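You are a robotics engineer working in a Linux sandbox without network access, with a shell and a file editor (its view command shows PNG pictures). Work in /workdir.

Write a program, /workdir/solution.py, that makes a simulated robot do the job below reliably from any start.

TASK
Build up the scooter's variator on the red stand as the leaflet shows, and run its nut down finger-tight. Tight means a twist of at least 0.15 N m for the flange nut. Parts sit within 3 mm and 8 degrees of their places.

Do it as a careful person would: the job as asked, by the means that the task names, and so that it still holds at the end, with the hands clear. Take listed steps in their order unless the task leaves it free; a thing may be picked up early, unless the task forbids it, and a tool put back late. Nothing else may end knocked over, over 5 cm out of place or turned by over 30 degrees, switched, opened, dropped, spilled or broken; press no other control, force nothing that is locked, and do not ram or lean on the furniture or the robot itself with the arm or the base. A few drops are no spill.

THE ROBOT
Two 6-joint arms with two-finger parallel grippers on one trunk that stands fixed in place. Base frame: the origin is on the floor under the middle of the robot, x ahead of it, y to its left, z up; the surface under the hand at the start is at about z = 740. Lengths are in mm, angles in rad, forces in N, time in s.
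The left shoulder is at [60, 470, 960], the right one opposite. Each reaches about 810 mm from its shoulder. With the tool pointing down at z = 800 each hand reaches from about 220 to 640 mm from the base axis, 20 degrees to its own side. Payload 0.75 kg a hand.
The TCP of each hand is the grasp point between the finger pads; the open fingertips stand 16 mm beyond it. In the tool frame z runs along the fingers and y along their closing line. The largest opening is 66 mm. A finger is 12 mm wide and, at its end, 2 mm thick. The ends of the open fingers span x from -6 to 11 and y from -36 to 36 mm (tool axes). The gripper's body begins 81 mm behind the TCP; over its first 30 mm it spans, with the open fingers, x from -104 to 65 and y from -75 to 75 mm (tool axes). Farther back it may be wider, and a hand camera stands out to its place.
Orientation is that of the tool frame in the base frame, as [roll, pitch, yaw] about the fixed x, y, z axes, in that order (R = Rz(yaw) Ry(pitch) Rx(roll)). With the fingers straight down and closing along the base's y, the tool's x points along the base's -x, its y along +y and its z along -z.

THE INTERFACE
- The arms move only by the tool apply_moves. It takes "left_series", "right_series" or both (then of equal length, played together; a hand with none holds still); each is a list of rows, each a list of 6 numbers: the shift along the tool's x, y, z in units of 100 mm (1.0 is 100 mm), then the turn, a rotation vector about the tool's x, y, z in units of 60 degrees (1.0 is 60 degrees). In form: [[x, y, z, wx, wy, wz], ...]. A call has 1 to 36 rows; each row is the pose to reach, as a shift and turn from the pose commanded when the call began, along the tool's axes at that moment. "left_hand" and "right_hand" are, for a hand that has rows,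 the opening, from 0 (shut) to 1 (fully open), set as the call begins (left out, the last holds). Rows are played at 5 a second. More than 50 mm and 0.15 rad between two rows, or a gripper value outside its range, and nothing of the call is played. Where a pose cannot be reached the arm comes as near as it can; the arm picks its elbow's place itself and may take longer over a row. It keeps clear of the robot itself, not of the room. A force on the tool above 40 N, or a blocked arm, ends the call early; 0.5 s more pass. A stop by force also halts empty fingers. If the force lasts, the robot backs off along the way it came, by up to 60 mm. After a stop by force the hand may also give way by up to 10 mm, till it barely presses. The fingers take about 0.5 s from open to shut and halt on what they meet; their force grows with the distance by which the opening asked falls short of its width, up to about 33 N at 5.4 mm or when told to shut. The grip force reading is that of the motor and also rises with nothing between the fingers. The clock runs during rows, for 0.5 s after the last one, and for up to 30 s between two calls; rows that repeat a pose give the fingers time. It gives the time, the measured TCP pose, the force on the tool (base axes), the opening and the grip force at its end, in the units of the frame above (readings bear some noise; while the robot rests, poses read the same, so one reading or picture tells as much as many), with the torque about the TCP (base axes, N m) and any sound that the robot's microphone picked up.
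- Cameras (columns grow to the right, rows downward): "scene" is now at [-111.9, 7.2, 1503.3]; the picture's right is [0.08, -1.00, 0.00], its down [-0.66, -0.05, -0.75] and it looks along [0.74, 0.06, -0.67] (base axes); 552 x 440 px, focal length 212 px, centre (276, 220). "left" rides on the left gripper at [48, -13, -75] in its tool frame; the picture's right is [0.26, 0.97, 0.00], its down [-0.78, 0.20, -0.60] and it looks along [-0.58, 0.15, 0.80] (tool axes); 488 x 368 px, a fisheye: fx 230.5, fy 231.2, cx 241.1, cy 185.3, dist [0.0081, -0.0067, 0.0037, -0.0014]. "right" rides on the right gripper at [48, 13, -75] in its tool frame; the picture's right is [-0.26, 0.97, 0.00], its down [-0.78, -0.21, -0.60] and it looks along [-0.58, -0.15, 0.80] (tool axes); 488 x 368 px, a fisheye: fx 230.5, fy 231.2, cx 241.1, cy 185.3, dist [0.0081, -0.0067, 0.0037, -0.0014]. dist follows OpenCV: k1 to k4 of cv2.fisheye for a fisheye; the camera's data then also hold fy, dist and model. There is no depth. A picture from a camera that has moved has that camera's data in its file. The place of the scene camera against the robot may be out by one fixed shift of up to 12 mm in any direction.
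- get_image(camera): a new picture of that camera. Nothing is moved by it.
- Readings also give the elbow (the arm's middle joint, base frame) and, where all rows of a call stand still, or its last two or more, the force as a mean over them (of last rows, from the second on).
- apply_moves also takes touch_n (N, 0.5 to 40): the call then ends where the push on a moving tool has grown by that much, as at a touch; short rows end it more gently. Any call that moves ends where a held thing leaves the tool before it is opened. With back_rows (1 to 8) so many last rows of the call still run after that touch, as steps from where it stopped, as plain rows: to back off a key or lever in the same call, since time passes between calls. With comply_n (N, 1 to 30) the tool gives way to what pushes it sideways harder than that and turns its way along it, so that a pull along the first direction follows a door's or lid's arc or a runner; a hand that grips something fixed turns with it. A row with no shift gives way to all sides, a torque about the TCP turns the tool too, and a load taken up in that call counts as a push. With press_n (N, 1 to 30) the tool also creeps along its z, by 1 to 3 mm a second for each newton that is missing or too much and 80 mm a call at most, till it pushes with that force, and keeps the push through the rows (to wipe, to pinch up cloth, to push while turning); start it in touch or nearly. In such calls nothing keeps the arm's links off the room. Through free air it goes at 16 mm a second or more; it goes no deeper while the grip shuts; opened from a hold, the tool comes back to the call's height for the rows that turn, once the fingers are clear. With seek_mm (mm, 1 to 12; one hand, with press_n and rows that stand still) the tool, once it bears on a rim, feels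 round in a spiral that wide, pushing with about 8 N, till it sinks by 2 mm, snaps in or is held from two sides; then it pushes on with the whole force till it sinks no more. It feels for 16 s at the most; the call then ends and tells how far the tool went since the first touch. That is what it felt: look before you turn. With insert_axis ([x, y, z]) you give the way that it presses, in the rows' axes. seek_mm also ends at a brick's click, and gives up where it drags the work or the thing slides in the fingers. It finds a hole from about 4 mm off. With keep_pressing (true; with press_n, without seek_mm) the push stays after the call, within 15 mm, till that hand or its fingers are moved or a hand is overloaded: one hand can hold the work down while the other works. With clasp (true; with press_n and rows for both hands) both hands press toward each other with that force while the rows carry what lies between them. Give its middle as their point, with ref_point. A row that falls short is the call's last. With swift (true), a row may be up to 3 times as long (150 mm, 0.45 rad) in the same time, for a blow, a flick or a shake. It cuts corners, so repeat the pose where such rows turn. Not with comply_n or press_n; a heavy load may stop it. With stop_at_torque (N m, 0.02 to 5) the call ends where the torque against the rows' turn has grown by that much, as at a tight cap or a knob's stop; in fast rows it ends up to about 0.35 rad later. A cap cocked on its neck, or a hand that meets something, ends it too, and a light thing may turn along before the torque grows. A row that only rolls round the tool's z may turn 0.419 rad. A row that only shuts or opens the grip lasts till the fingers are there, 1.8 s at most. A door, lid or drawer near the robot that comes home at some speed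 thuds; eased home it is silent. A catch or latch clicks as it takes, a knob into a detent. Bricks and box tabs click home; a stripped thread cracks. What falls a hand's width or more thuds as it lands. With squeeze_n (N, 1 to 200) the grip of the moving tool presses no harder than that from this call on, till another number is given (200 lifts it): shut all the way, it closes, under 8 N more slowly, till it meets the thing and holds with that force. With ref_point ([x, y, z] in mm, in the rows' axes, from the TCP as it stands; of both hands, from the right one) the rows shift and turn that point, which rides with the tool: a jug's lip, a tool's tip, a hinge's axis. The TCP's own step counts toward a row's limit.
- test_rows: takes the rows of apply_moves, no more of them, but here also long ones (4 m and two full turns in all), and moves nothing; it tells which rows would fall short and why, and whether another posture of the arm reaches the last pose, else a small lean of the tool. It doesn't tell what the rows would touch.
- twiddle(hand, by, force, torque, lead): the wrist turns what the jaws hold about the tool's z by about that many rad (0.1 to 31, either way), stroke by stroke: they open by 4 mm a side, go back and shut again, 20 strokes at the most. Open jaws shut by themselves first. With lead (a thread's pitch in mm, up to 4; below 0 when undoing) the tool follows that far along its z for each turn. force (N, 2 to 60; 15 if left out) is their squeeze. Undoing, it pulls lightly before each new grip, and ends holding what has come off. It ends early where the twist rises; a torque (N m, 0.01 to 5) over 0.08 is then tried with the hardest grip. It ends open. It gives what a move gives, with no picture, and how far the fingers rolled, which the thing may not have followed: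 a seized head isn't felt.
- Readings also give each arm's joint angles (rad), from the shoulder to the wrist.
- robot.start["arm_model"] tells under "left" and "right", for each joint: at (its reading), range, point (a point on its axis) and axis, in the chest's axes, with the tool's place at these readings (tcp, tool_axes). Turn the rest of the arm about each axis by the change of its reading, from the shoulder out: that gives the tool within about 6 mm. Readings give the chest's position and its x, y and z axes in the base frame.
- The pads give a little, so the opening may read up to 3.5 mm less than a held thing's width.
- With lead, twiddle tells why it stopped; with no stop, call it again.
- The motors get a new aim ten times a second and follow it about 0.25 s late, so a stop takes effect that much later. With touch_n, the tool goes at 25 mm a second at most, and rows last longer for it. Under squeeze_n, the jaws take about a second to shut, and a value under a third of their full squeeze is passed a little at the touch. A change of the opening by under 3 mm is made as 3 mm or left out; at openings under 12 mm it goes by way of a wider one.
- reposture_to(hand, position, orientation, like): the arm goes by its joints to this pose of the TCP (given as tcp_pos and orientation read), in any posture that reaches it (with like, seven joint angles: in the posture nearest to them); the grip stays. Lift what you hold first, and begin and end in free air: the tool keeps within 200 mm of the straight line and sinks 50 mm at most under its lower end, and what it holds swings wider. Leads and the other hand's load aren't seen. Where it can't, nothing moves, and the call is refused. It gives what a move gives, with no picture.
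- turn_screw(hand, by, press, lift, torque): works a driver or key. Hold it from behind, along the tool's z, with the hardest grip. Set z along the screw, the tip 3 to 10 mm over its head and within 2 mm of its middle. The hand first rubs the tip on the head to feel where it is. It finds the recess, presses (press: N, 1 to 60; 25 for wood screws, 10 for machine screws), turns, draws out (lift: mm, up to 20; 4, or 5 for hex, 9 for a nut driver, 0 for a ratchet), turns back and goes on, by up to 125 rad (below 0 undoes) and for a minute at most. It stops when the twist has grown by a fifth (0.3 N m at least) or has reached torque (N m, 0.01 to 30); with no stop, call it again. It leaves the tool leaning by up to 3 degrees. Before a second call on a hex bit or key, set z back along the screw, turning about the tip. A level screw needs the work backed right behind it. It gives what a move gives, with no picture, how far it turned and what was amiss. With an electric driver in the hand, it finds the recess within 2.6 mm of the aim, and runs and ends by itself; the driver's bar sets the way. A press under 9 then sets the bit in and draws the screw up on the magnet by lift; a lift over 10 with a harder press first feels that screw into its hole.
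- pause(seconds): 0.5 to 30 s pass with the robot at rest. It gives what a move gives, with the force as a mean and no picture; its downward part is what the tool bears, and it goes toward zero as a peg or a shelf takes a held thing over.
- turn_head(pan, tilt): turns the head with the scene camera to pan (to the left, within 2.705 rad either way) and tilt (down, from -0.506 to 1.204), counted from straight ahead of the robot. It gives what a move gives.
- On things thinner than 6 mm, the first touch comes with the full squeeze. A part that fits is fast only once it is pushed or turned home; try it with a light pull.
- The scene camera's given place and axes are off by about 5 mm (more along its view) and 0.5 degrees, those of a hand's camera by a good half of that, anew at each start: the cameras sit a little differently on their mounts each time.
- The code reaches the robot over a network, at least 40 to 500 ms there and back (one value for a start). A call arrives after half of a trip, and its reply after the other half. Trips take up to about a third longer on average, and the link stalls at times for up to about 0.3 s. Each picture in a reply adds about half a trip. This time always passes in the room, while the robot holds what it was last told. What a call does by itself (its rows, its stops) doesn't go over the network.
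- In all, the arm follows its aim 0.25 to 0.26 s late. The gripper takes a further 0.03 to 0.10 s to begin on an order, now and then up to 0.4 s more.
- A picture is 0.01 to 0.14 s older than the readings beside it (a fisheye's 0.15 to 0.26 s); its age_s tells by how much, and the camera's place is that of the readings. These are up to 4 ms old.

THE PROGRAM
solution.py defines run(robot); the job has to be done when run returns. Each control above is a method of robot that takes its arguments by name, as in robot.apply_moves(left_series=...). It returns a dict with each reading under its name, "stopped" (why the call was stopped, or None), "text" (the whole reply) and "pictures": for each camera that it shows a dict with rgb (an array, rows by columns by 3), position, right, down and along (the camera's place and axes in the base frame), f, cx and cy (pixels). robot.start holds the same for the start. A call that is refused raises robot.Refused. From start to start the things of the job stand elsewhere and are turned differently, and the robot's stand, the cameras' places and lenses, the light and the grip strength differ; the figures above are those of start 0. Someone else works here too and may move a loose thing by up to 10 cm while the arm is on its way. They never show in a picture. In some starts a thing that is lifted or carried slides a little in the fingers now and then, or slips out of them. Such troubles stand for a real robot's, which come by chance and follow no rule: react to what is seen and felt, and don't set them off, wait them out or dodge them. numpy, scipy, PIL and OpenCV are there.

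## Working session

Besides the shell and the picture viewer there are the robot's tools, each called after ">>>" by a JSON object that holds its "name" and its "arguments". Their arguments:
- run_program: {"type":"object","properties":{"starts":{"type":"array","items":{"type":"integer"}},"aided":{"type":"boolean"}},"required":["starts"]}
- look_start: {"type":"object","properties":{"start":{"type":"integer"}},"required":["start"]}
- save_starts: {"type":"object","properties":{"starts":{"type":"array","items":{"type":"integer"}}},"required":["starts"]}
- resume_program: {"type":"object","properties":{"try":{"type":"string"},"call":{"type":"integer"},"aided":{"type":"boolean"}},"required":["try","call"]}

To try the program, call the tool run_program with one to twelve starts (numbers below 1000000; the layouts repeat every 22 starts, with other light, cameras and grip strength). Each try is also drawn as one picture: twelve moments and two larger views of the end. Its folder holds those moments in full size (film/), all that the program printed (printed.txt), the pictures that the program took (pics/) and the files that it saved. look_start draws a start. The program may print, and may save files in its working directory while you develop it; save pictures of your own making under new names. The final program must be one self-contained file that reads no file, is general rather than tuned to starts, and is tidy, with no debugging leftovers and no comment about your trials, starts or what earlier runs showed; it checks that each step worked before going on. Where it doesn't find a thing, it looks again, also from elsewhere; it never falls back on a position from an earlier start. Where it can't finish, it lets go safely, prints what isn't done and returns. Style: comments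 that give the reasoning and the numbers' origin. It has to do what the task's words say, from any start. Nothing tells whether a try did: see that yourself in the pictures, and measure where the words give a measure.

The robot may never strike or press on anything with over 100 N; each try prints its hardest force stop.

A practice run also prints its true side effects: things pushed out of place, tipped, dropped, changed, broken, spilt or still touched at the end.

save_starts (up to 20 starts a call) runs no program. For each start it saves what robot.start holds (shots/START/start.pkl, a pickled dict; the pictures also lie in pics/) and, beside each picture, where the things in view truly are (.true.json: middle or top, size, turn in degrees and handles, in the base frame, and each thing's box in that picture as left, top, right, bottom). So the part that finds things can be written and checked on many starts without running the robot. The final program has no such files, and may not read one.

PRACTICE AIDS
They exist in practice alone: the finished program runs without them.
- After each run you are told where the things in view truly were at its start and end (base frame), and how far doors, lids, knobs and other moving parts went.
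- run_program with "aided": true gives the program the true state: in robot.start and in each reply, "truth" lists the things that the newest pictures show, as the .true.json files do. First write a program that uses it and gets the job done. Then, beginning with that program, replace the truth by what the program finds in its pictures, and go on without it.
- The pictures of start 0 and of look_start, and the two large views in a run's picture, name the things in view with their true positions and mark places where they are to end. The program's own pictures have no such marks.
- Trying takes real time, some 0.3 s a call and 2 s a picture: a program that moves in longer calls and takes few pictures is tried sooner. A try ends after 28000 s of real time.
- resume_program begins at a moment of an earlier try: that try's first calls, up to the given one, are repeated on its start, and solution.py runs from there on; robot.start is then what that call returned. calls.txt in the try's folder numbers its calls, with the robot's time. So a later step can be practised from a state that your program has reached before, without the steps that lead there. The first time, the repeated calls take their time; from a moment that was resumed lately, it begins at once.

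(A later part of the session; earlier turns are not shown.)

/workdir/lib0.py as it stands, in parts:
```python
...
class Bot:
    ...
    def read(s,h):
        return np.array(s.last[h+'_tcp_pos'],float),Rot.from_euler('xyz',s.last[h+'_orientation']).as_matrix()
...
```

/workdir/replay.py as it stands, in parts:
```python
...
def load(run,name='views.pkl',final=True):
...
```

View /tmp/m.png

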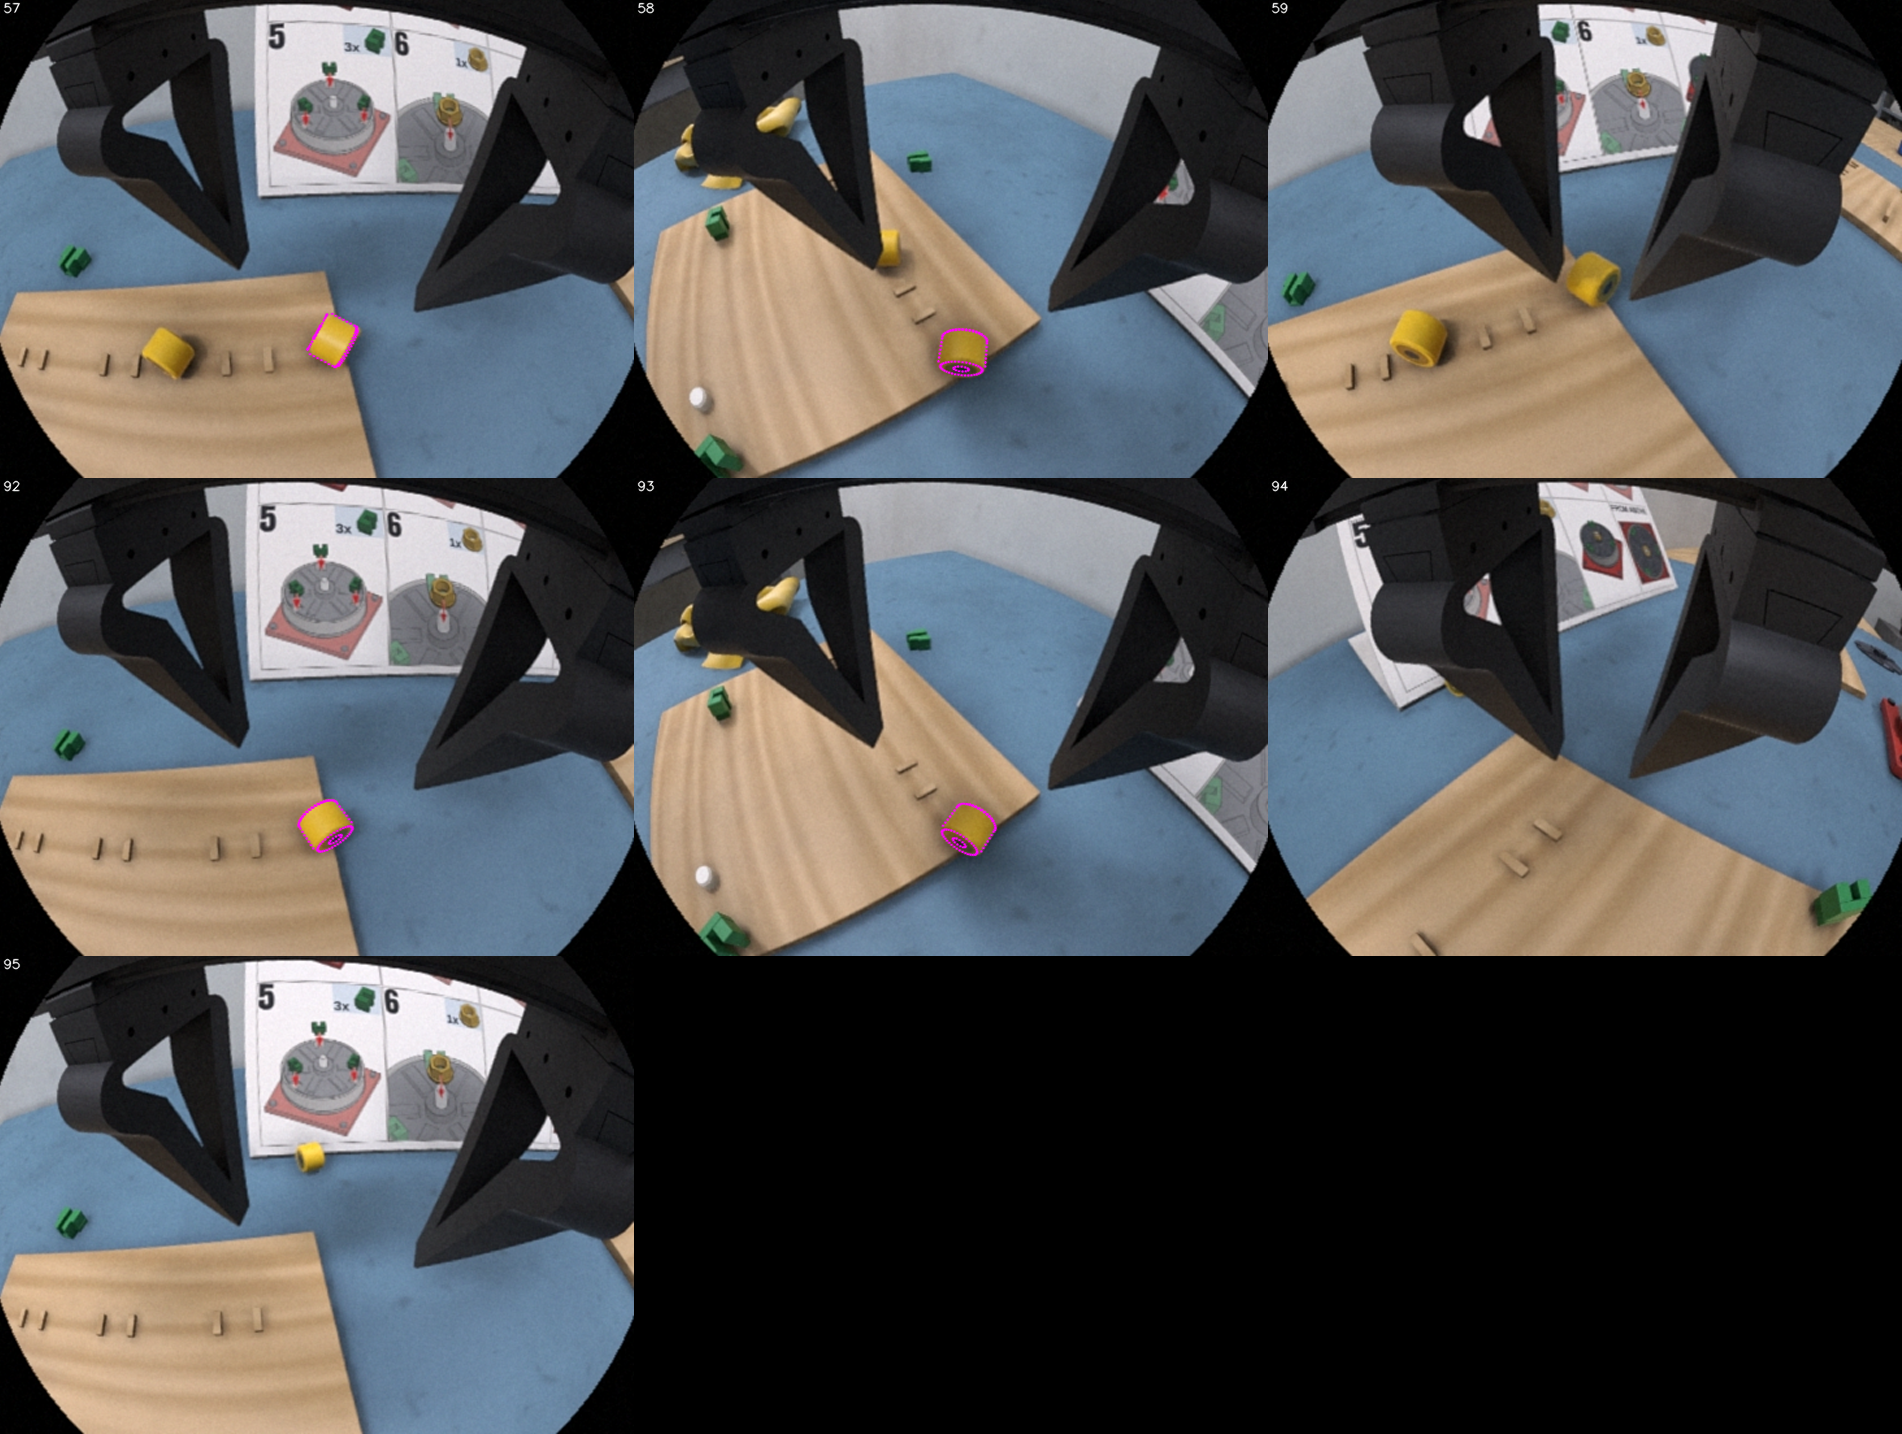

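```bash
cd /workdir; cat > t40.py <<'E'
exec(open('replay.py').read())
arms,V=load('025_start127')
print(V[57].truth[0])
for v in V[:100]:
    r=[t for t in (v.truth or []) if 'roller' in t['name']]
    key=[k for k in r[0] if k not in('name',)] if r else []
    print(v.index,v.call,[ (t.get('middle') or t.get('centre') or t.get('at') or t) for t in r if True][:0], [[t[k] for k in key[:3]] for t in r if t[key[0]][1]>150 and t[key[0]][0]>560 and t[key[0]][1]<250])
E
python3 t40.py | awk 'length>14' | cut -c1-250; cat src/g_bench.py src/h_find.py
```

```text
{'name': 'variator pulley', 'centre': [341.0, 19.0, 781.0], 'size': [130.0, 130.0, 83.0], 'yaw': -98.0, 'tilt': 0, 'foot_top_z': [740.0, 823.0]}
0 3 [] [[[600.0, 211.0, 759.0], [20.0, 15.0, 20.0], 138.0]]
2 7 [] [[[600.0, 211.0, 759.0], [20.0, 15.0, 20.0], 138.0]]
3 9 [] [[[600.0, 211.0, 759.0], [20.0, 15.0, 20.0], 138.0]]
4 13 [] [[[600.0, 211.0, 759.0], [20.0, 15.0, 20.0], 138.0]]
5 15 [] [[[600.0, 211.0, 759.0], [20.0, 15.0, 20.0], 138.0]]
6 18 [] [[[600.0, 211.0, 759.0], [20.0, 15.0, 20.0], 138.0]]
7 20 [] [[[600.0, 211.0, 759.0], [20.0, 15.0, 20.0], 138.0]]
8 22 [] [[[600.0, 211.0, 759.0], [20.0, 15.0, 20.0], 138.0]]
9 24 [] [[[600.0, 211.0, 759.0], [20.0, 15.0, 20.0], 138.0]]
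10 26 [] [[[600.0, 211.0, 759.0], [20.0, 15.0, 20.0], 138.0]]
11 28 [] [[[600.0, 211.0, 759.0], [20.0, 15.0, 20.0], 138.0]]
12 31 [] [[[600.0, 211.0, 759.0], [20.0, 15.0, 20.0], 138.0]]
13 33 [] [[[600.0, 211.0, 759.0], [20.0, 15.0, 20.0], 138.0]]
14 35 [] [[[600.0, 211.0, 759.0], [20.0, 15.0, 20.0], 138.0]]
15 38 [] [[[600.0, 211.0, 759.0], [20.0, 15.0, 20.0], 138.0]]
16 40 [] [[[600.0, 211.0, 759.0], [20.0, 15.0, 20.0], 138.0]]
17 42 [] [[[600.0, 211.0, 759.0], [20.0, 15.0, 20.0], 138.0]]
18 45 [] [[[600.0, 211.0, 759.0], [20.0, 15.0, 20.0], 138.0]]
19 47 [] [[[600.0, 211.0, 759.0], [20.0, 15.0, 20.0], 138.0]]
20 49 [] [[[600.0, 211.0, 759.0], [20.0, 15.0, 20.0], 138.0]]
21 54 [] [[[600.0, 211.0, 759.0], [20.0, 15.0, 20.0], 138.0]]
22 56 [] [[[600.0, 211.0, 759.0], [20.0, 15.0, 20.0], 138.0]]
23 63 [] [[[600.0, 211.0, 759.0], [20.0, 15.0, 20.0], 138.0]]
24 79 [] [[[600.0, 211.0, 759.0], [20.0, 15.0, 20.0], 138.0]]
28 90 [] [[[601.0, 210.0, 759.0], [20.0, 15.0, 20.0], 138.0]]
29 92 [] [[[601.0, 210.0, 759.0], [20.0, 15.0, 20.0], 138.0]]
30 99 [] [[[601.0, 210.0, 759.0], [20.0, 15.0, 20.0], 138.0]]
34 116 [] [[[601.0, 210.0, 759.0], [20.0, 15.0, 20.0], 138.0]]
36 123 [] [[[601.0, 210.0, 759.0], [20.0, 15.0, 20.0], 138.0]]
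38 133 [] [[[601.0, 210.0, 759.0], [20.0, 15.0, 20.0], 138.0]]
39 136 [] [[[601.0, 210.0, 759.0], [20.0, 15.0, 20.0], 138.0]]
40 138 [] [[[601.0, 210.0, 759.0], [20.0, 15.0, 20.0], 138.0]]
41 140 [] [[[601.0, 210.0, 759.0], [20.0, 15.0, 20.0], 138.0]]
42 145 [] [[[601.0, 210.0, 759.0], [20.0, 15.0, 20.0], 138.0]]
43 147 [] [[[601.0, 210.0, 759.0], [20.0, 15.0, 20.0], 138.0]]
44 154 [] [[[601.0, 210.0, 759.0], [20.0, 15.0, 20.0], 138.0]]
45 156 [] [[[601.0, 210.0, 759.0], [20.0, 15.0, 20.0], 138.0]]
47 161 [] [[[601.0, 210.0, 759.0], [20.0, 15.0, 20.0], 138.0]]
48 163 [] [[[601.0, 210.0, 759.0], [20.0, 15.0, 20.0], 138.0]]
49 165 [] [[[601.0, 210.0, 759.0], [20.0, 15.0, 20.0], 138.0]]
52 177 [] [[[601.0, 210.0, 759.0], [20.0, 15.0, 20.0], 138.0]]
53 181 [] [[[601.0, 210.0, 759.0], [20.0, 15.0, 20.0], 138.0]]
54 186 [] [[[601.0, 210.0, 759.0], [20.0, 15.0, 20.0], 138.0]]
57 200 [] [[[601.0, 210.0, 759.0], [20.0, 15.0, 20.0], 138.0]]
58 202 [] [[[601.0, 210.0, 759.0], [20.0, 15.0, 20.0], 138.0]]
59 204 [] [[[602.0, 208.0, 759.0], [20.0, 15.0, 20.0], 112.0]]
60 206 [] [[[602.0, 208.0, 759.0], [20.0, 15.0, 20.0], 112.0]]
61 208 [] [[[602.0, 208.0, 759.0], [20.0, 15.0, 20.0], 112.0]]
62 217 [] [[[602.0, 208.0, 759.0], [20.0, 15.0, 20.0], 112.0]]
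67 234 [] [[[602.0, 208.0, 759.0], [20.0, 15.0, 20.0], 112.0]]
68 242 [] [[[602.0, 208.0, 759.0], [20.0, 15.0, 20.0], 112.0]]
70 253 [] [[[602.0, 208.0, 759.0], [20.0, 15.0, 20.0], 112.0]]
72 264 [] [[[602.0, 208.0, 759.0], [20.0, 15.0, 20.0], 112.0]]
73 267 [] [[[602.0, 208.0, 759.0], [20.0, 15.0, 20.0], 112.0]]
74 269 [] [[[602.0, 208.0, 759.0], [20.0, 15.0, 20.0], 112.0]]
75 271 [] [[[602.0, 208.0, 759.0], [20.0, 15.0, 20.0], 112.0]]
76 273 [] [[[602.0, 208.0, 759.0], [20.0, 15.0, 20.0], 112.0]]
77 276 [] [[[602.0, 208.0, 759.0], [20.0, 15.0, 20.0], 112.0]]
78 278 [] [[[602.0, 208.0, 759.0], [20.0, 15.0, 20.0], 112.0]]
79 280 [] [[[602.0, 208.0, 759.0], [20.0, 15.0, 20.0], 112.0]]
80 283 [] [[[602.0, 208.0, 759.0], [20.0, 15.0, 20.0], 112.0]]
81 285 [] [[[602.0, 208.0, 759.0], [20.0, 15.0, 20.0], 112.0]]
82 287 [] [[[602.0, 208.0, 759.0], [20.0, 15.0, 20.0], 112.0]]
83 289 [] [[[602.0, 208.0, 759.0], [20.0, 15.0, 20.0], 112.0]]
84 291 [] [[[602.0, 208.0, 759.0], [20.0, 15.0, 20.0], 112.0]]
85 293 [] [[[602.0, 208.0, 759.0], [20.0, 15.0, 20.0], 112.0]]
86 296 [] [[[602.0, 208.0, 759.0], [20.0, 15.0, 20.0], 112.0]]
87 298 [] [[[602.0, 208.0, 759.0], [20.0, 15.0, 20.0], 112.0]]
88 305 [] [[[602.0, 208.0, 759.0], [20.0, 15.0, 20.0], 112.0]]
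89 307 [] [[[602.0, 208.0, 759.0], [20.0, 15.0, 20.0], 112.0]]
90 316 [] [[[602.0, 208.0, 759.0], [20.0, 15.0, 20.0], 112.0]]
91 318 [] [[[602.0, 208.0, 759.0], [20.0, 15.0, 20.0], 112.0]]
92 321 [] [[[602.0, 208.0, 759.0], [20.0, 15.0, 20.0], 112.0]]
93 323 [] [[[602.0, 208.0, 759.0], [20.0, 15.0, 20.0], 112.0]]
94 325 [] [[[716.0, 196.0, 750.0], [20.0, 15.0, 20.0], -165.0]]
95 327 [] [[[716.0, 196.0, 750.0], [20.0, 15.0, 20.0], -165.0]]
96 331 [] [[[716.0, 196.0, 750.0], [20.0, 15.0, 20.0], -165.0]]
97 333 [] [[[716.0, 196.0, 750.0], [20.0, 15.0, 20.0], -165.0]]
98 336 [] [[[716.0, 196.0, 750.0], [20.0, 15.0, 20.0], -165.0]]
99 338 [] [[[716.0, 196.0, 750.0], [20.0, 15.0, 20.0], -165.0]]


# ---------------------------------------------------------------- the bench and what is on it

BOARD = TABLE + 9  # top of the two parts boards
CLOTH = TABLE + 45  # folds of the duster
CELL = 3.0
GRID = np.mgrid[230:800:CELL, -600:600:CELL].transpose(1, 2, 0)
COLOUR = {"boss": "grey", "plate": "grey", "roller": "yellow", "nut": "yellow", "slide": "green"}
LUMP = Shape(3.0)  # stands in for a small thing that has not been looked at closely
LUMP.tube(0, 14, -12, 12)


class Part:
    def __init__(self, colour, T, kind=None):
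        self.colour, self.T, self.kind = colour, T, kind
        self.failures = self.laid = 0
        self.misses = []  # tool poses at which the fingers shut and did not get it

    @property
    def p(self):
        return self.T[:3, 3]

    @property
    def solid(self):
        return SHAPES.get(self.kind, LUMP), self.T

    def like_a_miss(self, tool):
        """For each miss, whether this grasp comes and closes within 20 degrees of it."""
        return [tool[:3, 2] @ T[:3, 2] > 0.94 and abs(tool[:3, 1] @ T[:3, 1]) > 0.94
                for T in self.misses]


@functools.lru_cache(None)
def gripper_points(opening):
    """Points on the gripper (tool frame) and the room each needs beyond the fingertips'."""
    points = []
    for back in 0, 2, 4.5, 8, 12, 17, 24, 32, 41, 51, 62, 77:
        xs = np.linspace(-1.2 - 0.36 * back, 8.5 + 0.21 * back + 6 * (back > 55), 5)
        ys = opening / 2 + np.linspace(0.08 * back, min(2.8 + 0.42 * back, 27), 3)
        points += itertools.product(xs, np.r_[ys, -ys], [15.7 - back])
    # The body as the task gives it, the camera in front of it and the wrist behind it.
    points += itertools.product(np.linspace(-104, 65, 13), np.linspace(-75, 75, 11), [-81])
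    points += itertools.product(np.linspace(-104, 65, 7), np.linspace(-75, 75, 7), [-111])
    points += itertools.product((35, 48, 61), (-28, -14, 0, 14, 28), [-68])
    points = np.r_[np.array(points), ring(50, -140, 16), ring(50, -175, 16)]
    return points, np.clip((8 - points[:, 2]) / 20, 0, 4)


class Bench:
    def __init__(self):
        self.stand = None
        self.fitted = []  # (kind, pose in the stand's frame) of what is already built in
        self.parts = []
        self.heights = np.full(GRID.shape[:2], TABLE)
        self.fixtures = []  # the leaflet, once it is seen
        self.decoys = []  # places where something looked like a steel part only from afar

    def floor(self, points):
        cell = np.round((np.asarray(points)[..., :2] - GRID[0, 0]) / CELL).astype(int)
        cell = np.clip(cell, 0, np.array(self.heights.shape) - 1)
        return self.heights[cell[..., 0], cell[..., 1]]

    def from_stud(self, p):
        return np.inf if self.stand is None else norm((p - self.stand[:3, 3])[:2])

    def seats(self, kind):
        return [T for other, T in self.fitted if other == kind]

    def floors(self, p, radius):
        """The levels that a thing at p may be resting on."""
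        if self.from_stud(p) < RIM:  # the plate, or else the pulley's floor and its walls
            return TABLE + np.array([55.5] if self.seats("plate") else [31, 38])
        levels = np.minimum(self.floor(p + ring(radius, 0, 12)), BOARD)
        on_foot = self.stand is not None and np.abs(carry(inv(self.stand), p)[:2]).max() < 70
        return np.unique(np.r_[levels, [TABLE + 11] * bool(on_foot)])

    def assembly(self):
        if self.stand is None:
            return []
        return [(STAND, self.stand)] + [(SHAPES[kind], self.stand @ T) for kind, T in self.fitted]

    def solids(self, but=None):
        return self.fixtures + self.assembly() + [p.solid for p in self.parts if p is not but]

    def room(self, points, margins, solids):
        """The least distance of some points from everything, less their margins."""
        floor = self.floor(points)
        # Pegs and rails stand up to 8 mm over the boards; only fingertips are let that low.
        room = points[:, 2] - floor - 2 * margins * (floor == BOARD)
        for shape, T in solids:
            near = np.flatnonzero(((points - T[:3, 3]) ** 2).sum(1) < (shape.radius + 25) ** 2)
            if len(near):
                room[near] = np.minimum(room[near], shape.distance(carry(inv(T), points[near])))
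        return (room - margins).min()

    def clearance(self, tool, opening, solids=None, held=None):
        points, margins = gripper_points(round(opening))
        if held:
            corners = carry(held[1], held[0].corners)
            points, margins = np.r_[points, corners], np.r_[margins, np.zeros(len(corners))]
        return self.room(carry(tool, points), margins, self.solids() if solids is None else solids)

    def chart(self, pictures):
        """Map the boards and the duster from pictures sorted by colour."""
        cells = np.dstack([GRID, np.full(GRID.shape[:2], BOARD)])
        mat, wood, cloth = np.zeros((3, *GRID.shape[:2]))
        for colours in pictures:
            view = colours.view
            uv = view.pixel(cells).astype(np.float32)
            near = np.linalg.norm(cells - view.eye, axis=-1) < 420
            free = ~colours.covered(self.fixtures + self.assembly(), 2)
            yellow = np.zeros_like(free)
            for _, area, pixels in colours.blobs(colours.masks["yellow"], BOARD):
                if area > 1800:  # more than three rollers side by side
                    yellow |= pixels
            for votes, mask in (mat, colours.mat), (wood, colours.wood), (cloth, yellow):
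                votes += near * cv2.remap((mask & free).astype(np.uint8), uv, None, cv2.INTER_NEAREST)
        self.heights[:] = TABLE
        for votes, height in (wood - mat - cloth, BOARD), (cloth - mat - wood, CLOTH):
            mask = ndimage.binary_opening(votes > 0, iterations=2).astype(np.uint8)
            for outline in cv2.findContours(mask, cv2.RETR_EXTERNAL, cv2.CHAIN_APPROX_SIMPLE)[0]:
                # Parts leave holes in a board's picture, but a board is convex.
                outline = cv2.convexHull(outline) if height == BOARD else outline
                if cv2.contourArea(outline) * CELL ** 2 > 1500:
                    cv2.fillPoly(self.heights, [outline], height)

    def find_leaflet(self, pictures):
        """The leaflet stands on the front edge of the one large pale patch behind the stand."""
        edge = []
        for colours in pictures:
            paper = colours.masks["grey"] & (colours.light > 1.0) & ~colours.covered(self.assembly(), 3)
            for _, area, pixels in colours.blobs(ndimage.binary_opening(paper, iterations=2), TABLE):
                x, y, _ = colours.view.on_level(np.argwhere(pixels)[:, ::-1], TABLE).T
                for strip in range(-450, 450, 10):
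                    near = x[(np.abs(y - strip) < 5) & (x > 560) & (x < 850)]
                    if area > 20000 and len(near) > 5:
                        edge.append((near.min(), strip))
        if len(edge) > 20:
            x, y = np.array(edge).T
            front = np.percentile(x, 8)
            ends = np.percentile(y[x < front + 40], [1, 99]) + [-12, 12]
            leaflet = Shape(3.0)  # it leans back by more than 1 in 4
            leaflet.block([(x, y, z) for y in ends for x, z in ((0, 0), (75, 300), (150, 0))])
            self.fixtures = [(leaflet, shift(front, 0, TABLE))]
            print("leaflet", front, ends)  #D

    def in_bounds(self, p):
        return (GRID[0, 0, 0] < p[0] < 780 and abs(p[1]) < 540
                and (self.floor(p + ring(8, 0, 6)) < CLOTH).all())


# ---------------------------------------------------------------- finding things in pictures

# The ways each part can rest: which of its own directions points up, and how many quarter
# turns it is from the way it goes in.
RESTS = {"boss": [((0, 0, 1), 0), ((1, 0, 0), 1)],
         "roller": [((1, 0, 0), 0), ((0, 0, 1), 1)],
         "plate": [((0, 0, 1), 0)],
         "nut": [((0, 0, 1), 0), ((0, 1, 0.2), 1), ((0, 0, -1), 2)],
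         "slide": [((0, 0, 1), 0), ((1, 0, 0), 1), ((-1, 0, 0), 1), ((0, 1, 0), 1),
                   ((0, -1, 0), 1), ((0, 0, -1), 2)]}
# The turn about its own z after which a part looks the same.
SYMMETRY = {"boss": 0, "roller": 0, "plate": 120 * DEG, "nut": 60 * DEG, "slide": 2 * PI}


def upright(up):
    """The least turn that makes this direction point up."""
    up = unit(up)
    axis = np.cross(up, UP) if abs(up[2]) < 0.9999 else np.array([1.0, 0, 0])
    return turn(unit(axis) * np.arccos(np.clip(up[2], -1, 1)))


def attitudes(kind, ups, step):
    """All the different looks of a part with one of these directions up, step apart."""
    for up in ups:
        if abs(unit(up)[2]) > 0.9999:
            period = SYMMETRY[kind]
        else:
            period = PI if SYMMETRY[kind] == 0 and up[2] == 0 else 2 * PI
        for yaw in np.arange(0, period + 1e-6 - step / 2 * (period > 0), step):
            yield rz(yaw) @ upright(up)


def askew(kind):
    """Directions that may point up when a part leans on something."""
    if SYMMETRY[kind] == 0:
        return [(np.sin(a), 0, np.cos(a)) for a in np.radians([22, 45, 68])]
    if kind == "slide":
        return [up for up in itertools.product((-1, 0, 1), repeat=3) if np.abs(up).sum() > 1]
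    tilts = [11] if kind == "plate" else [22, 45]
    turns = np.arange(0, SYMMETRY[kind] - 0.01, 30 * DEG)
    return [(np.sin(a) * np.cos(b), np.sin(a) * np.sin(b), np.cos(a))
            for a in np.radians(tilts) for b in turns]


def foot(shape, T):
    """How far a posed shape reaches below its origin."""
    return -(shape.corners @ T[2, :3]).min()


def overlap(colours, kind, T):
    """The share of the part's outline, and of the band round it, that has the right colour."""
    if kind == "boss":  # it mirrors whatever is round it
        return 1.0
    view, shape = colours.view, SHAPES[kind]
    uv = view.pixel(carry(T, shape.corners))
    low = np.maximum(uv.min(0).astype(int) - 4, 0)
    high = np.minimum(uv.max(0).astype(int) + 6, view.rgb.shape[1::-1])
    if (high - low < 3).any():
        return 0.0
    window = np.s_[low[1]:high[1], low[0]:high[0]]
    rays = view.ray(np.dstack(np.mgrid[window][::-1]).reshape(-1, 2))
    hit = view.reach(rays, [(shape, T)]) < view.reach(rays, view.screens)
    hit = hit.reshape(high[::-1] - low[::-1])
    hit, mask = map(ndimage.binary_fill_holes, (hit, colours.masks[COLOUR[kind]][window]))
    counted = ndimage.binary_dilation(hit, iterations=4) & colours.open[window]
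    return (hit & mask & counted).sum() / (((hit | mask) & counted).sum() + 10)


def refit(colours, kind, T, prior, spans=(4, 3, 3, 2, 2)):
    """The fit near T, with a score from 0 to 1 for edges and colour together."""
    fit = fit_edges([colours.view], SHAPES[kind], T, prior, spans)
    fit.kind = kind
    fit.score = fit.agree * overlap(colours, kind, fit.T) * min(fit.count / 30, 1)
    return fit


def hypotheses(colours, kind, uv, floors, ups, loose, keep=6):
    """The best fits of a part that shows at pixel uv and touches one of these floors."""
    view, shape = colours.view, SHAPES[kind]
    found = []
    for R in attitudes(kind, ups, 8 * DEG if kind == "plate" else 20 * DEG):
        for floor in floors:
            z = floor + foot(shape, R)
            T = pose(view.on_level(uv, z)) @ R
            # A patch's middle is off the part's by up to half the part's size.
            angle = (0.7 if kind == "boss" else 0.3) * shape.radius / norm(T[:3, 3] - view.eye)
            T, score = sweep(view, shape, T, angle, max(1.5, angle * view.f[0] / 6))
            found.append((score, pose(view.on_level(view.pixel(T[:3, 3]), z), T[:3, :3])))
    found.sort(key=lambda item: -item[0])
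    prior = spread((5, 5, 4), (12, 12, 15)) if loose else spread((5, 5, 1.2), (2, 2, 15))
    spans = (6, 5, 4, 3, 2, 2) if loose else (4, 3, 3, 2, 2)
    return [refit(colours, kind, T, prior, spans) for _, T in found[:keep]]


def recognise(colours, kinds, p, bench, thorough=True):
    """What lies at p, and how: fits, best first."""
    uv, fits = colours.view.pixel(p), []
    for kind in kinds:
        floors = bench.floors(p, SHAPES[kind].radius + 3)
        fits += hypotheses(colours, kind, uv, floors, [up for up, _ in RESTS[kind]], kind == "plate")
    if thorough and (len(floors) > 1 or max(fit.score for fit in fits) < 0.6):
        for kind in kinds:
            for fit in hypotheses(colours, kind, uv, floors[:1] + 2, askew(kind), True):
                fit.score *= 1 if kind == "plate" else 0.92  # the freer fit must earn its place
                fits.append(fit)
    return sorted(fits, key=lambda fit: -fit.score)


def track(colours, kind, T, mm=4.0):
    """The fit of a part that lies within so many millimetres of T, at the same height."""
    view = colours.view
    found = sweep(view, SHAPES[kind], T, mm / norm(T[:3, 3] - view.eye), 1.5)[0]
    T = pose(view.on_level(view.pixel(found[:3, 3]), T[2, 3]), T[:3, :3])
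    return refit(colours, kind, T, spread((3, 3, 1.2), (2.5, 2.5, 8)))


def cross_check(pictures, fit):
    """A fit made good in several pictures at once, which also tells its height."""
    joint = fit_edges([colours.view for colours in pictures], SHAPES[fit.kind], fit.T,
                      spread(3, (4, 4, 8)), (5, 4, 3, 3, 2))
    # From one picture to the next the camera's pose errs by about 0.7 mm.
    joint.kind, joint.score = fit.kind, np.mean([
        refit(colours, fit.kind, joint.T, spread(0.7, 1.5), (3, 2, 2)).score for colours in pictures])
    return joint


def alike(a, b):
    """Whether two fits show the same part lying the same way in the same place."""
    if a.kind != b.kind or norm((a.T - b.T)[:3, 3]) > 5:
        return False
    turns = [gap(a.T @ spin, b.T)[3:] for spin in lookalikes(a.kind)]
    return min(map(norm, turns)) < 25 * DEG


def lookalikes(kind):
    """The turns that leave a part as it was (every 15 degrees, for a round one)."""
    if SYMMETRY[kind]:
        return [rz(a) for a in np.arange(0, 2 * PI - 0.01, SYMMETRY[kind])]
    return [rz(a) @ rx(flip) for a in np.radians(range(0, 360, 15)) for flip in (0, PI)]


def distinct(fits, most=3):
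    """The best fits that differ from each other."""
    kept = []
    for fit in sorted(fits, key=lambda fit: -fit.score):
        if len(kept) < most and not any(alike(fit, other) for other in kept):
            kept.append(fit)
    return kept


def resting(view, fit, bench):
    """A fit's pose as the grasps need it: not sunk into the bench, and a round part's x level."""
    T, shape = fit.T, SHAPES[fit.kind]
    # Blur makes a small part look smaller, and so up to 4 mm farther away.
    lowest = bench.floors(T[:3, 3], shape.radius + 3)[0] - 1 + foot(shape, T)
    if 0 < lowest - T[2, 3] < 5:
        T = pose(view.on_level(view.pixel(T[:3, 3]), lowest), T[:3, :3])
    return levelled(fit.kind, T)


def levelled(kind, T):
    if SYMMETRY[kind] or abs(T[2, 2]) > 0.97:
        return T
    x = unit(np.cross(UP, T[:3, 2]))
    return pose(T[:3, 3], np.c_[x, np.cross(T[:3, 2], x), T[:3, 2]])


def patches(colours, bench, colour, but=None):
    """The patches of a colour that nothing known accounts for: middle, area, and if it is whole."""
    view = colours.view
    # Nothing on the stand or the plate is yellow or green, so a stray part shows on them too.
    bare = [LUMP] + [STAND, SHAPES["plate"]] * (colour != "grey")
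    known = [solid for solid in bench.solids(but) if solid[0] not in bare]
    mask = colours.masks[colour] & ~colours.covered(known, 3)
    # Grey also arises where wood and mat blur together, but only a pixel or two wide.
    if colour == "grey":
        mask = cv2.morphologyEx(mask.astype(np.uint8), cv2.MORPH_OPEN, np.ones((3, 3), np.uint8))
    cut = ndimage.binary_dilation(~colours.open, iterations=2)
    for p, area, pixels in colours.blobs(mask, BOARD + 4):
        ray, length = unit(p - view.eye), norm(p - view.eye)
        nearer = min(view.reach(ray[None], bench.assembly())[0] - 8, length)
        p, area = view.eye + nearer * ray, area * (nearer / length) ** 2
        if area > 90 and bench.in_bounds(p) and nearer < 400:
            yield p, area, not (pixels & cut).any()


def note_small_parts(pictures, bench):
    """List the yellow and green things, each where its nearest picture shows it."""
    for colour in "yellow", "green":
        seen = [(norm(p - colours.view.eye), p, colours.view) for colours in pictures
                for p, area, whole in patches(colours, bench, colour) if whole and area < 1800]
        for distance, p, view in sorted(seen, key=lambda item: item[0]):
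            if all(norm(np.cross(part.p - view.eye, unit(p - view.eye))) > 11 + 0.02 * distance
                   for part in bench.parts if part.colour == colour):
                if bench.from_stud(p) > RIM:
                    p = view.on_level(view.pixel(p), min(bench.floor(p), BOARD) + 8)
                bench.parts.append(Part(colour, pose(p)))


def forget_missing(colours, bench):
    """Strike off the yellow and green things that a close picture ought to show, and does not."""
    view = colours.view
    for part in list(bench.parts):
        points = part.p + np.r_[ring(4, 0, 6), ring(9, 0, 12)]
        if part.colour != "grey" and norm(part.p - view.eye) < 230 \
                and view.sees(points, bench.solids(part)).all():
            u, v = view.pixel(points).round().astype(int).T
            if colours.open[v, u].all() and not colours.masks[part.colour][v, u].any():
                print("  forgetting", part.kind or part.colour, part.p, "in view", view.index)  #D
                bench.parts.remove(part)


def note_steel_part(pictures, bench, kind):
    """The plate and the boss are grey like much else, so their edges have to show as well."""
    least, most = (3000, 14000) if kind == "plate" else (90, 1800)
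    seen = [(norm(p - colours.view.eye) + 150 * (not whole), p, colours) for colours in pictures
            for p, area, whole in patches(colours, bench, "grey") if least < area < most]
    tried, best = [], (0.25, None)
    for _, p, colours in sorted(seen, key=lambda item: item[0]):
        if sum(norm(p - other) < 25 for other in tried) >= 2 or best[0] > 0.55:
            continue
        tried.append(p)
        for fit in recognise(colours, [kind], p, bench, kind == "plate")[:2]:
            views = [c.view for c in pictures if norm(c.view.eye - p) < 380
                     and c.view.sees(fit.T[None, :3, 3], bench.assembly())[0]]
            support = sorted(sweep(view, SHAPES[kind], fit.T, 0.012, 1.5)[1] for view in views)
            score = np.sqrt(fit.score * max(sum(support[-3:]), 0) / 3)
            score *= 0.6 ** sum(norm(fit.T[:3, 3] - decoy) < 25 for decoy in bench.decoys)
            print("  ", kind, P6(fit.T), "%.2f %.2f" % (fit.score, score), np.round(support, 2).tolist())  #D
            best = max(best, (score, fit.T), key=lambda item: item[0])
    if best[1] is not None:
        bench.parts.append(Part("grey", best[1], kind))


def sight_stand(view, T, screens=(), search=0.0):
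    """Fit the stand near T; search is how far (rad) it may be off in the picture."""
    view = copy.copy(view)
    view.screens = view.screens + list(screens)
    if not search:
        return fit_edges([view], STAND, T, spread(3, 1.5), (4, 3, 2, 2))
    away = T[:3, 3] - view.eye
    starts = [sweep(view, STAND, pose(farther * search * away) @ T @ rz(a * search), search)
              for a in (-0.5, 0, 0.5) for farther in (-0.3, 0, 0.3)]
    starts.sort(key=lambda item: -item[1])
    return max((fit_edges([view], STAND, T, spread(15, 5), (6, 4, 4, 3, 3, 2, 2, 2))
                for T, _ in starts[:3]), key=lambda fit: fit.agree)


def discover_stand(colours):
    """The stand's pose from one picture, but for half a turn; None if it does not show."""
    view = colours.view
    red = np.concatenate([np.zeros((0, 2))] + [
        np.argwhere(pixels)[:, ::-1] for p, area, pixels in colours.blobs(colours.masks["red"], TABLE + 11)
        if area > 300 and 250 < p[0] < 720 and abs(p[1]) < 400])
    if len(red) < 150:
        return None
    corners = view.on_level(red, TABLE + 11)[:, :2]
    middle = (np.percentile(corners, 1, 0) + np.percentile(corners, 99, 0)) / 2
    T = shift(*middle, TABLE)
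    # Before the arm is calibrated, the bench may seem over a centimetre higher or lower.
    for step, blur in (6, 2.5), (2, 1.2):
        grid = np.mgrid[-13:14, -13:14, -2:3].reshape(3, -1).T * [step, step, 0.8 * step + 2]
        poses = [shift(*d) @ T for d in grid]
        T = poses[likeness(view, ROUND, poses, blur).argmax()]
    T = fit_edges([view], ROUND, T, spread(10, 3), (4, 4, 3, 3)).T
    turns = sorted(((likeness(view, STAND, [T @ rz(a)], 1.5)[0], a)
                    for a in np.radians(range(0, 180, 3))), reverse=True)
    return max((fit_edges([view], STAND, T @ rz(a), spread(10, 4)) for _, a in turns[:4]),
               key=lambda fit: fit.agree)
```

```bash
cd /workdir; cat src/e_arm.py; grep -h "arrived" runs/02[3-5]*/printed.txt | awk '{print $4}' | sort -n | head -30 | tr '\n' ' '
```

```text
# ---------------------------------------------------------------- arms

SHOULDER = {"left": np.array([60, 470, 960.0]), "right": np.array([60, -470, 960.0])}
# Link lengths and the upper arm's built-in bend, worked out from robot.start["arm_model"].
UPPER, FORE, WRIST, BEND = 305.9, 300.0, 199.7, 0.1974
# Joint ranges of that model, less a margin; the elbow also stays clear of full stretch.
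LOWEST = np.array([-2.9, -1.7, 0.42, -2.9, 0.12, -2.93])
HIGHEST = np.array([2.9, 1.2, 2.9, 2.9, 2.12, 2.93])
DOWN = ry(PI)  # fingers straight down, closing along the base's y
# The middle of the gripper's body. By test_rows, the robot keeps it ahead of x = 250 when low.
BODY = np.array([-30, 0, -110.0])


def forward(hand, q):
    upper = pose(SHOULDER[hand]) @ rz(q[0])
    elbow = carry(upper @ ry(q[1] + BEND), UPPER * UP)
    fore = pose(elbow) @ rz(q[0]) @ ry(q[1] + q[2]) @ shift(z=FORE)
    return fore @ rz(q[3]) @ ry(q[4]) @ rz(q[5]) @ shift(z=WRIST)


def backward(hand, T):
    """The six joint angles for a tool pose, elbow up; None where it is out of reach."""
    w = T[:3, 3] - WRIST * T[:3, 2] - SHOULDER[hand]
    d = norm(w)
    if not 100 < d < UPPER + FORE:
        return None
    swing, slope = heading(w), np.arctan2(norm(w[:2]), w[2])
    lift = slope - np.arccos((UPPER ** 2 + d * d - FORE ** 2) / (2 * UPPER * d)) - BEND
    fold = slope + np.arccos((FORE ** 2 + d * d - UPPER ** 2) / (2 * FORE * d)) - lift
    M = (rz(swing) @ ry(lift + fold))[:3, :3].T @ T[:3, :3]
    return np.array([swing, lift, fold, heading(M[:, 2]), np.arccos(np.clip(M[2, 2], -1, 1)),
                     np.arctan2(M[2, 1], -M[2, 0])])


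def within(q, margin=0.0):
    return q is not None and bool(np.all(q > LOWEST + margin) and np.all(q < HIGHEST - margin))


def jacobian(hand, q):
    T = forward(hand, q)
    return np.stack([gap(forward(hand, q + 1e-4 * e), T) / 1e-4 for e in np.eye(6)], 1)


def camera_pose(picture):
    u, _, v = np.linalg.svd(np.c_[picture["right"], picture["down"], picture["along"]])
    return pose(picture["position"], u @ v)


class Arm:
    """One arm, moved in true poses: the joints' offsets and their friction are allowed for."""

    def __init__(self, robot, hand):
        self.robot, self.hand = robot, hand
        self.side = 1 if hand == "left" else -1
        self.held = None  # (shape, its pose in the tool's frame)
        self.note(robot.start)
        self.command, self.command_known = self.read, False
        # Reading minus command of a joint that last turned up (row 0) or down (row 1), in rad.
        # These are typical values; they are learnt anew from every free move.
        self.lag = np.array([[-3, -2, -4, -3, -4, -4], [3, 38, 12, 3, 4, 4]]) * 1e-3
        # True minus read joint angles, and the gripper's shift off the wrist's axis: calibrate().
        self.offset, self.flange = np.zeros(6), np.zeros(2)
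        picture = robot.start["pictures"][hand]
        self.mount = self.told_mount = inv(forward(hand, self.read)) @ camera_pose(picture)
        self.mat = None  # the bench mat's colour as this camera shows it

    def note(self, reply):
        self.reply = reply
        R = Rotation.from_euler("xyz", reply[self.hand + "_orientation"]).as_matrix()
        self.read = backward(self.hand, pose(reply[self.hand + "_tcp_pos"], R))
        self.width = reply[self.hand + "_width"]
        if reply.get("stopped"):
            print(f"{self.hand} arm stopped: {reply['stopped']}")
            self.command, self.command_known = self.read, False
        if self.held and self.width < 4:
            self.held = None
            raise Trouble(f"a part has slipped out of the {self.hand} hand")

    @property
    def q(self):
        return self.read + self.offset

    @property
    def tool(self):
        return self.at(self.q)

    def at(self, q):
        return forward(self.hand, q) @ shift(*self.flange)

    def joints(self, T, margin=0.0):
        """True joint angles for a true tool pose; None where the arm cannot take it."""
        x, _, z = carry(T, BODY)
        if x < 257 + 100 * margin and z < 930:
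            return None
        q = backward(self.hand, T @ shift(*-self.flange))
        return q if q is not None and within(q - self.offset, margin) else None

    def anchor(self):
        """Rows count from the last command, which a stop or a press leaves unknown.

        It is set anew in the middle of each joint's friction, so that the arm stays where it is.
        """
        if self.command_known:
            return
        self.command = self.read
        for q in self.read - self.lag.mean(0), self.read:
            T = forward(self.hand, q)
            try:
                reply = self.robot.reposture_to(
                    hand=self.hand, position=T[:3, 3].tolist(),
                    orientation=Rotation.from_matrix(T[:3, :3]).as_euler("xyz").tolist(),
                    like=self.reply[self.hand + "_joint angles"])
            except self.robot.Refused:
                continue
            self.command, self.command_known = q, True
            return self.note(reply)

    def send(self, commands, opening=None, **options):
        """Play joint commands as rows, in as many calls as they need. False after a stop."""
        if opening is not None:
            options[self.hand + "_hand"] = float(np.clip(opening / 66, 0, 1))
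        while commands:
            start = inv(forward(self.hand, self.command))
            rows = [gap(start @ forward(self.hand, q), np.eye(4)) for q in commands[:36]]
            # A rotation vector jumps at half a turn, so a call ends before that.
            n = next((i for i, row in enumerate(rows) if norm(row[3:]) > 2.8), len(rows))
            rows = np.array(rows[:n]) / [100, 100, 100, PI / 3, PI / 3, PI / 3]
            self.command, commands = commands[n - 1], commands[n:]
            self.note(self.robot.apply_moves(**{self.hand + "_series": rows.tolist()}, **options))
            if self.reply["stopped"]:
                return False
        return True

    def follow(self, path, step=36.0, free=True, **options):
        """Run through true joint positions, leading each joint's command by its friction."""
        if not path:
            return False
        self.anchor()
        commands, here, way = [self.command], self.read, np.full(6, -1)
        for q in np.array(path) - self.offset:
            moving = np.abs(q - here) > 1.2e-3  # less is lost in the readings' noise
            way = np.where(moving, q < here, way)
            here = np.where(moving, q, here)
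            last = commands[-1]
            aim = np.where(moving, q - self.lag[way, range(6)], last)
            # Rows may be 50 mm and 0.15 rad long.
            for n in itertools.count(1):
                stops = [last + (aim - last) * i / n for i in range(n + 1)]
                poses = [forward(self.hand, stop) for stop in stops]
                gaps = [gap(b, a) for a, b in zip(poses, poses[1:])]
                if all(norm(d[:3]) < step and norm(d[3:]) < 0.14 for d in gaps):
                    break
            commands += stops[1:]
        # Braking from full speed would carry the joints through their friction, 15 mm too far.
        shares = (0.5, 0.8, 0.95, 1, 1) if step > 20 else (1, 1)
        a, b = commands[-2:]
        done = self.send(commands[1:-1] + [a + (b - a) * share for share in shares], **options)
        if done and free:
            for j in np.flatnonzero(way >= 0):
                surprise = self.read[j] - self.command[j] - self.lag[way[j], j]
                self.lag[way[j], j] += 0.4 * np.clip(surprise, -0.015, 0.015)
        return done

    def line(self, T, start=None, spacing=8.0):
        """Joint positions along the straight line to T, cut short where the reach ends."""
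        start = self.tool if start is None else start
        d = gap(T, start)
        n = int(max(norm(d[:3]) / spacing, norm(d[3:]) / 0.1)) + 1
        path = [self.joints(nudge(start, d * (i + 1) / n), -0.07) for i in range(n)]
        return list(itertools.takewhile(lambda q: q is not None, path))

    def glide(self, T, spacing=8.0, **options):
        """Move straight and slowly; short rows keep the joints calm where they turn back."""
        return self.follow(self.line(T, spacing=spacing), step=10.0, **options)

    def withdraw(self, T):
        """Draw back to T; a part that is left behind may stop the move, so it is taken up again."""
        return any(self.glide(T, free=False) for _ in range(3))

    def settle(self, T, mm=1.2, tries=3):
        """Aim again till the readings agree: each aim scatters by about a millimetre."""
        for _ in range(tries):
            d = gap(T, self.tool)
            if norm(d[:2]) < mm and abs(d[2]) < 1.5 * mm and norm(d[3:]) < 0.6 * mm * DEG:
                break
            if not self.glide(T):
                return False
        return True

    def grip(self, opening, **options):
        self.anchor()
        return self.send([self.command] * 2, opening=opening, **options)

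    def press(self, newtons, rows, **options):
        """Bear straight down with a set force; the robot itself moves the command for that."""
        before = self.tool  #D
        done = self.send([self.command] * rows, press_n=newtons,
                         insert_axis=(-self.tool[2, :3]).tolist(), **options)
        self.command_known = False
        print("   press", newtons, D6(gap(self.tool, before)), self.reply[self.hand + "_wrist_force"])  #D
        return done

    def roll(self, angle, step, **options):
        """Turn the wrist alone, as far as its range goes. False after a stop."""
        angle = np.clip(self.read[5] + angle, LOWEST[5] + 0.05, HIGHEST[5] - 0.05) - self.read[5]
        turns = np.linspace(0, angle, int(abs(angle) / step) + 2)[1:]
        done = self.send([self.command + a * np.eye(6)[5] for a in turns], **options)
        self.command_known &= "press_n" not in options
        return done

    def look(self):
        picture = self.robot.get_image(camera=self.hand)["pictures"][self.hand]
        read = backward(self.hand, camera_pose(picture) @ inv(self.told_mount))
        return HandView(picture, self, read)

    def find_fingers(self, views):
        """The camera sits a few millimetres off its told place; the fingers show by how much."""
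        fits = []
        for view in views:
            plain, shape = View(view.picture, self.told_mount), finger_shape(view.width)
            fits.append(max((fit_edges([plain], shape, shift(x, y), spread(4, 0.25),
                                       (12, 8, 6, 4, 3, 2), np.eye(4))
                             for x in (-3, 0, 3) for y in (-4, 0, 4)), key=lambda fit: fit.agree))
        good = max(fit.agree for fit in fits) - 0.08
        d = np.median([gap(fit.T, np.eye(4)) for fit in fits if fit.agree > good], 0)
        self.mount = inv(nudge(np.eye(4), d)) @ self.told_mount
        print(self.hand, "fingers", d * [1, 1, 1, 57, 57, 57], [round(f.agree, 2) for f in fits])  #D


class HandView(View):
    """A hand camera's picture; its place follows the arm's calibration as that improves."""

    def __init__(self, picture, arm, read):
        super().__init__(picture, None)
        self.picture, self.arm, self.read = picture, arm, read
        self.width, self.held = arm.width, arm.held
        self.fingers = finger_shape(arm.width)
        self.place()
        dev_view(self)  #D

    def place(self):
        self.tool = self.arm.at(self.read + self.arm.offset)
        self.T = self.tool @ self.arm.mount
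        self.screens = [(self.fingers, self.tool)]
        if self.held:
            self.screens.append((self.held[0], self.tool @ self.held[1]))
        return self


class Sighting:
    """The stand as one picture showed it, kept in the camera's frame."""

    def __init__(self, view, fit, stay):
        self.arm, self.read, self.stay = view.arm, view.read, stay
        self.seen = inv(view.T) @ fit.T
        axes = np.kron(np.eye(2), view.T[:3, :3])
        # Beyond the fit's own scatter: the joints' play, and 0.5 % of the range from blur.
        ray = self.seen[:3, 3]
        scatter = axes.T @ np.linalg.inv(fit.information + spread(50, 20)) @ axes
        scatter += np.linalg.inv(spread(0.4, 0.15))
        scatter[:3, :3] += 0.005 ** 2 * np.outer(ray, ray)
        self.whiten = np.linalg.inv(np.linalg.cholesky(scatter))


def calibrate(arms, sightings):
    """Find the arms' errors under which all pictures show one level stand on the bench.

    Returns the stand's pose during its last stay (it gets a new pose each time it is moved).
    """
    stays = sorted({s.stay for s in sightings})

    def camera(s, x):
        errors = x[:16].reshape(2, 8)[arms.index(s.arm)]
        return forward(s.arm.hand, s.read + errors[:6]) @ shift(*errors[6:]) @ s.arm.mount

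    def stand(x, stay):
        px, py, yaw = x[16:].reshape(-1, 3)[stays.index(stay)]
        return shift(px, py, TABLE) @ rz(yaw)

    # The readings' 2 to 6 degrees of error lie mostly in the two rolls of the wrist.
    sigma = np.tile([*np.radians([0.5, 0.4, 0.4, 1.8, 0.8, 3.0]), 1.2, 1.2], 2)

    def misfit(x):
        return np.concatenate([x[:16] / sigma] + [
            s.whiten @ gap(inv(camera(s, x)) @ stand(x, s.stay), s.seen) for s in sightings])

    x = np.concatenate([np.r_[arm.offset, arm.flange] for arm in arms])
    for stay in stays:
        s = [s for s in sightings if s.stay == stay][-1]
        T = camera(s, x) @ s.seen
        x = np.r_[x, T[:2, 3], heading(T[:, 0])]
    x = least_squares(misfit, x, loss="soft_l1", x_scale="jac", max_nfev=12).x
    for arm, errors in zip(arms, x[:16].reshape(2, 8)):
        arm.offset, arm.flange = errors[:6], errors[6:]
    print("calibrated", x[:16] / np.tile([DEG] * 6 + [1, 1], 2), "rms", np.sqrt(np.mean(misfit(x) ** 2)).round(2), len(sightings))  #D
    return stand(x, stays[-1])
-17.1 -16.4 -15.8 -15.7 -15.6 -15.0 -14.9 -14.6 -14.5 -14.2 -14.0 -14.0 -13.8 -13.7 -13.6 -13.5 -13.5 -13.5 -12.9 -12.9 -12.4 -12.0 -11.9 -10.9 -10.8 -10.8 -10.5 -9.9 -9.8 -9.8 
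```

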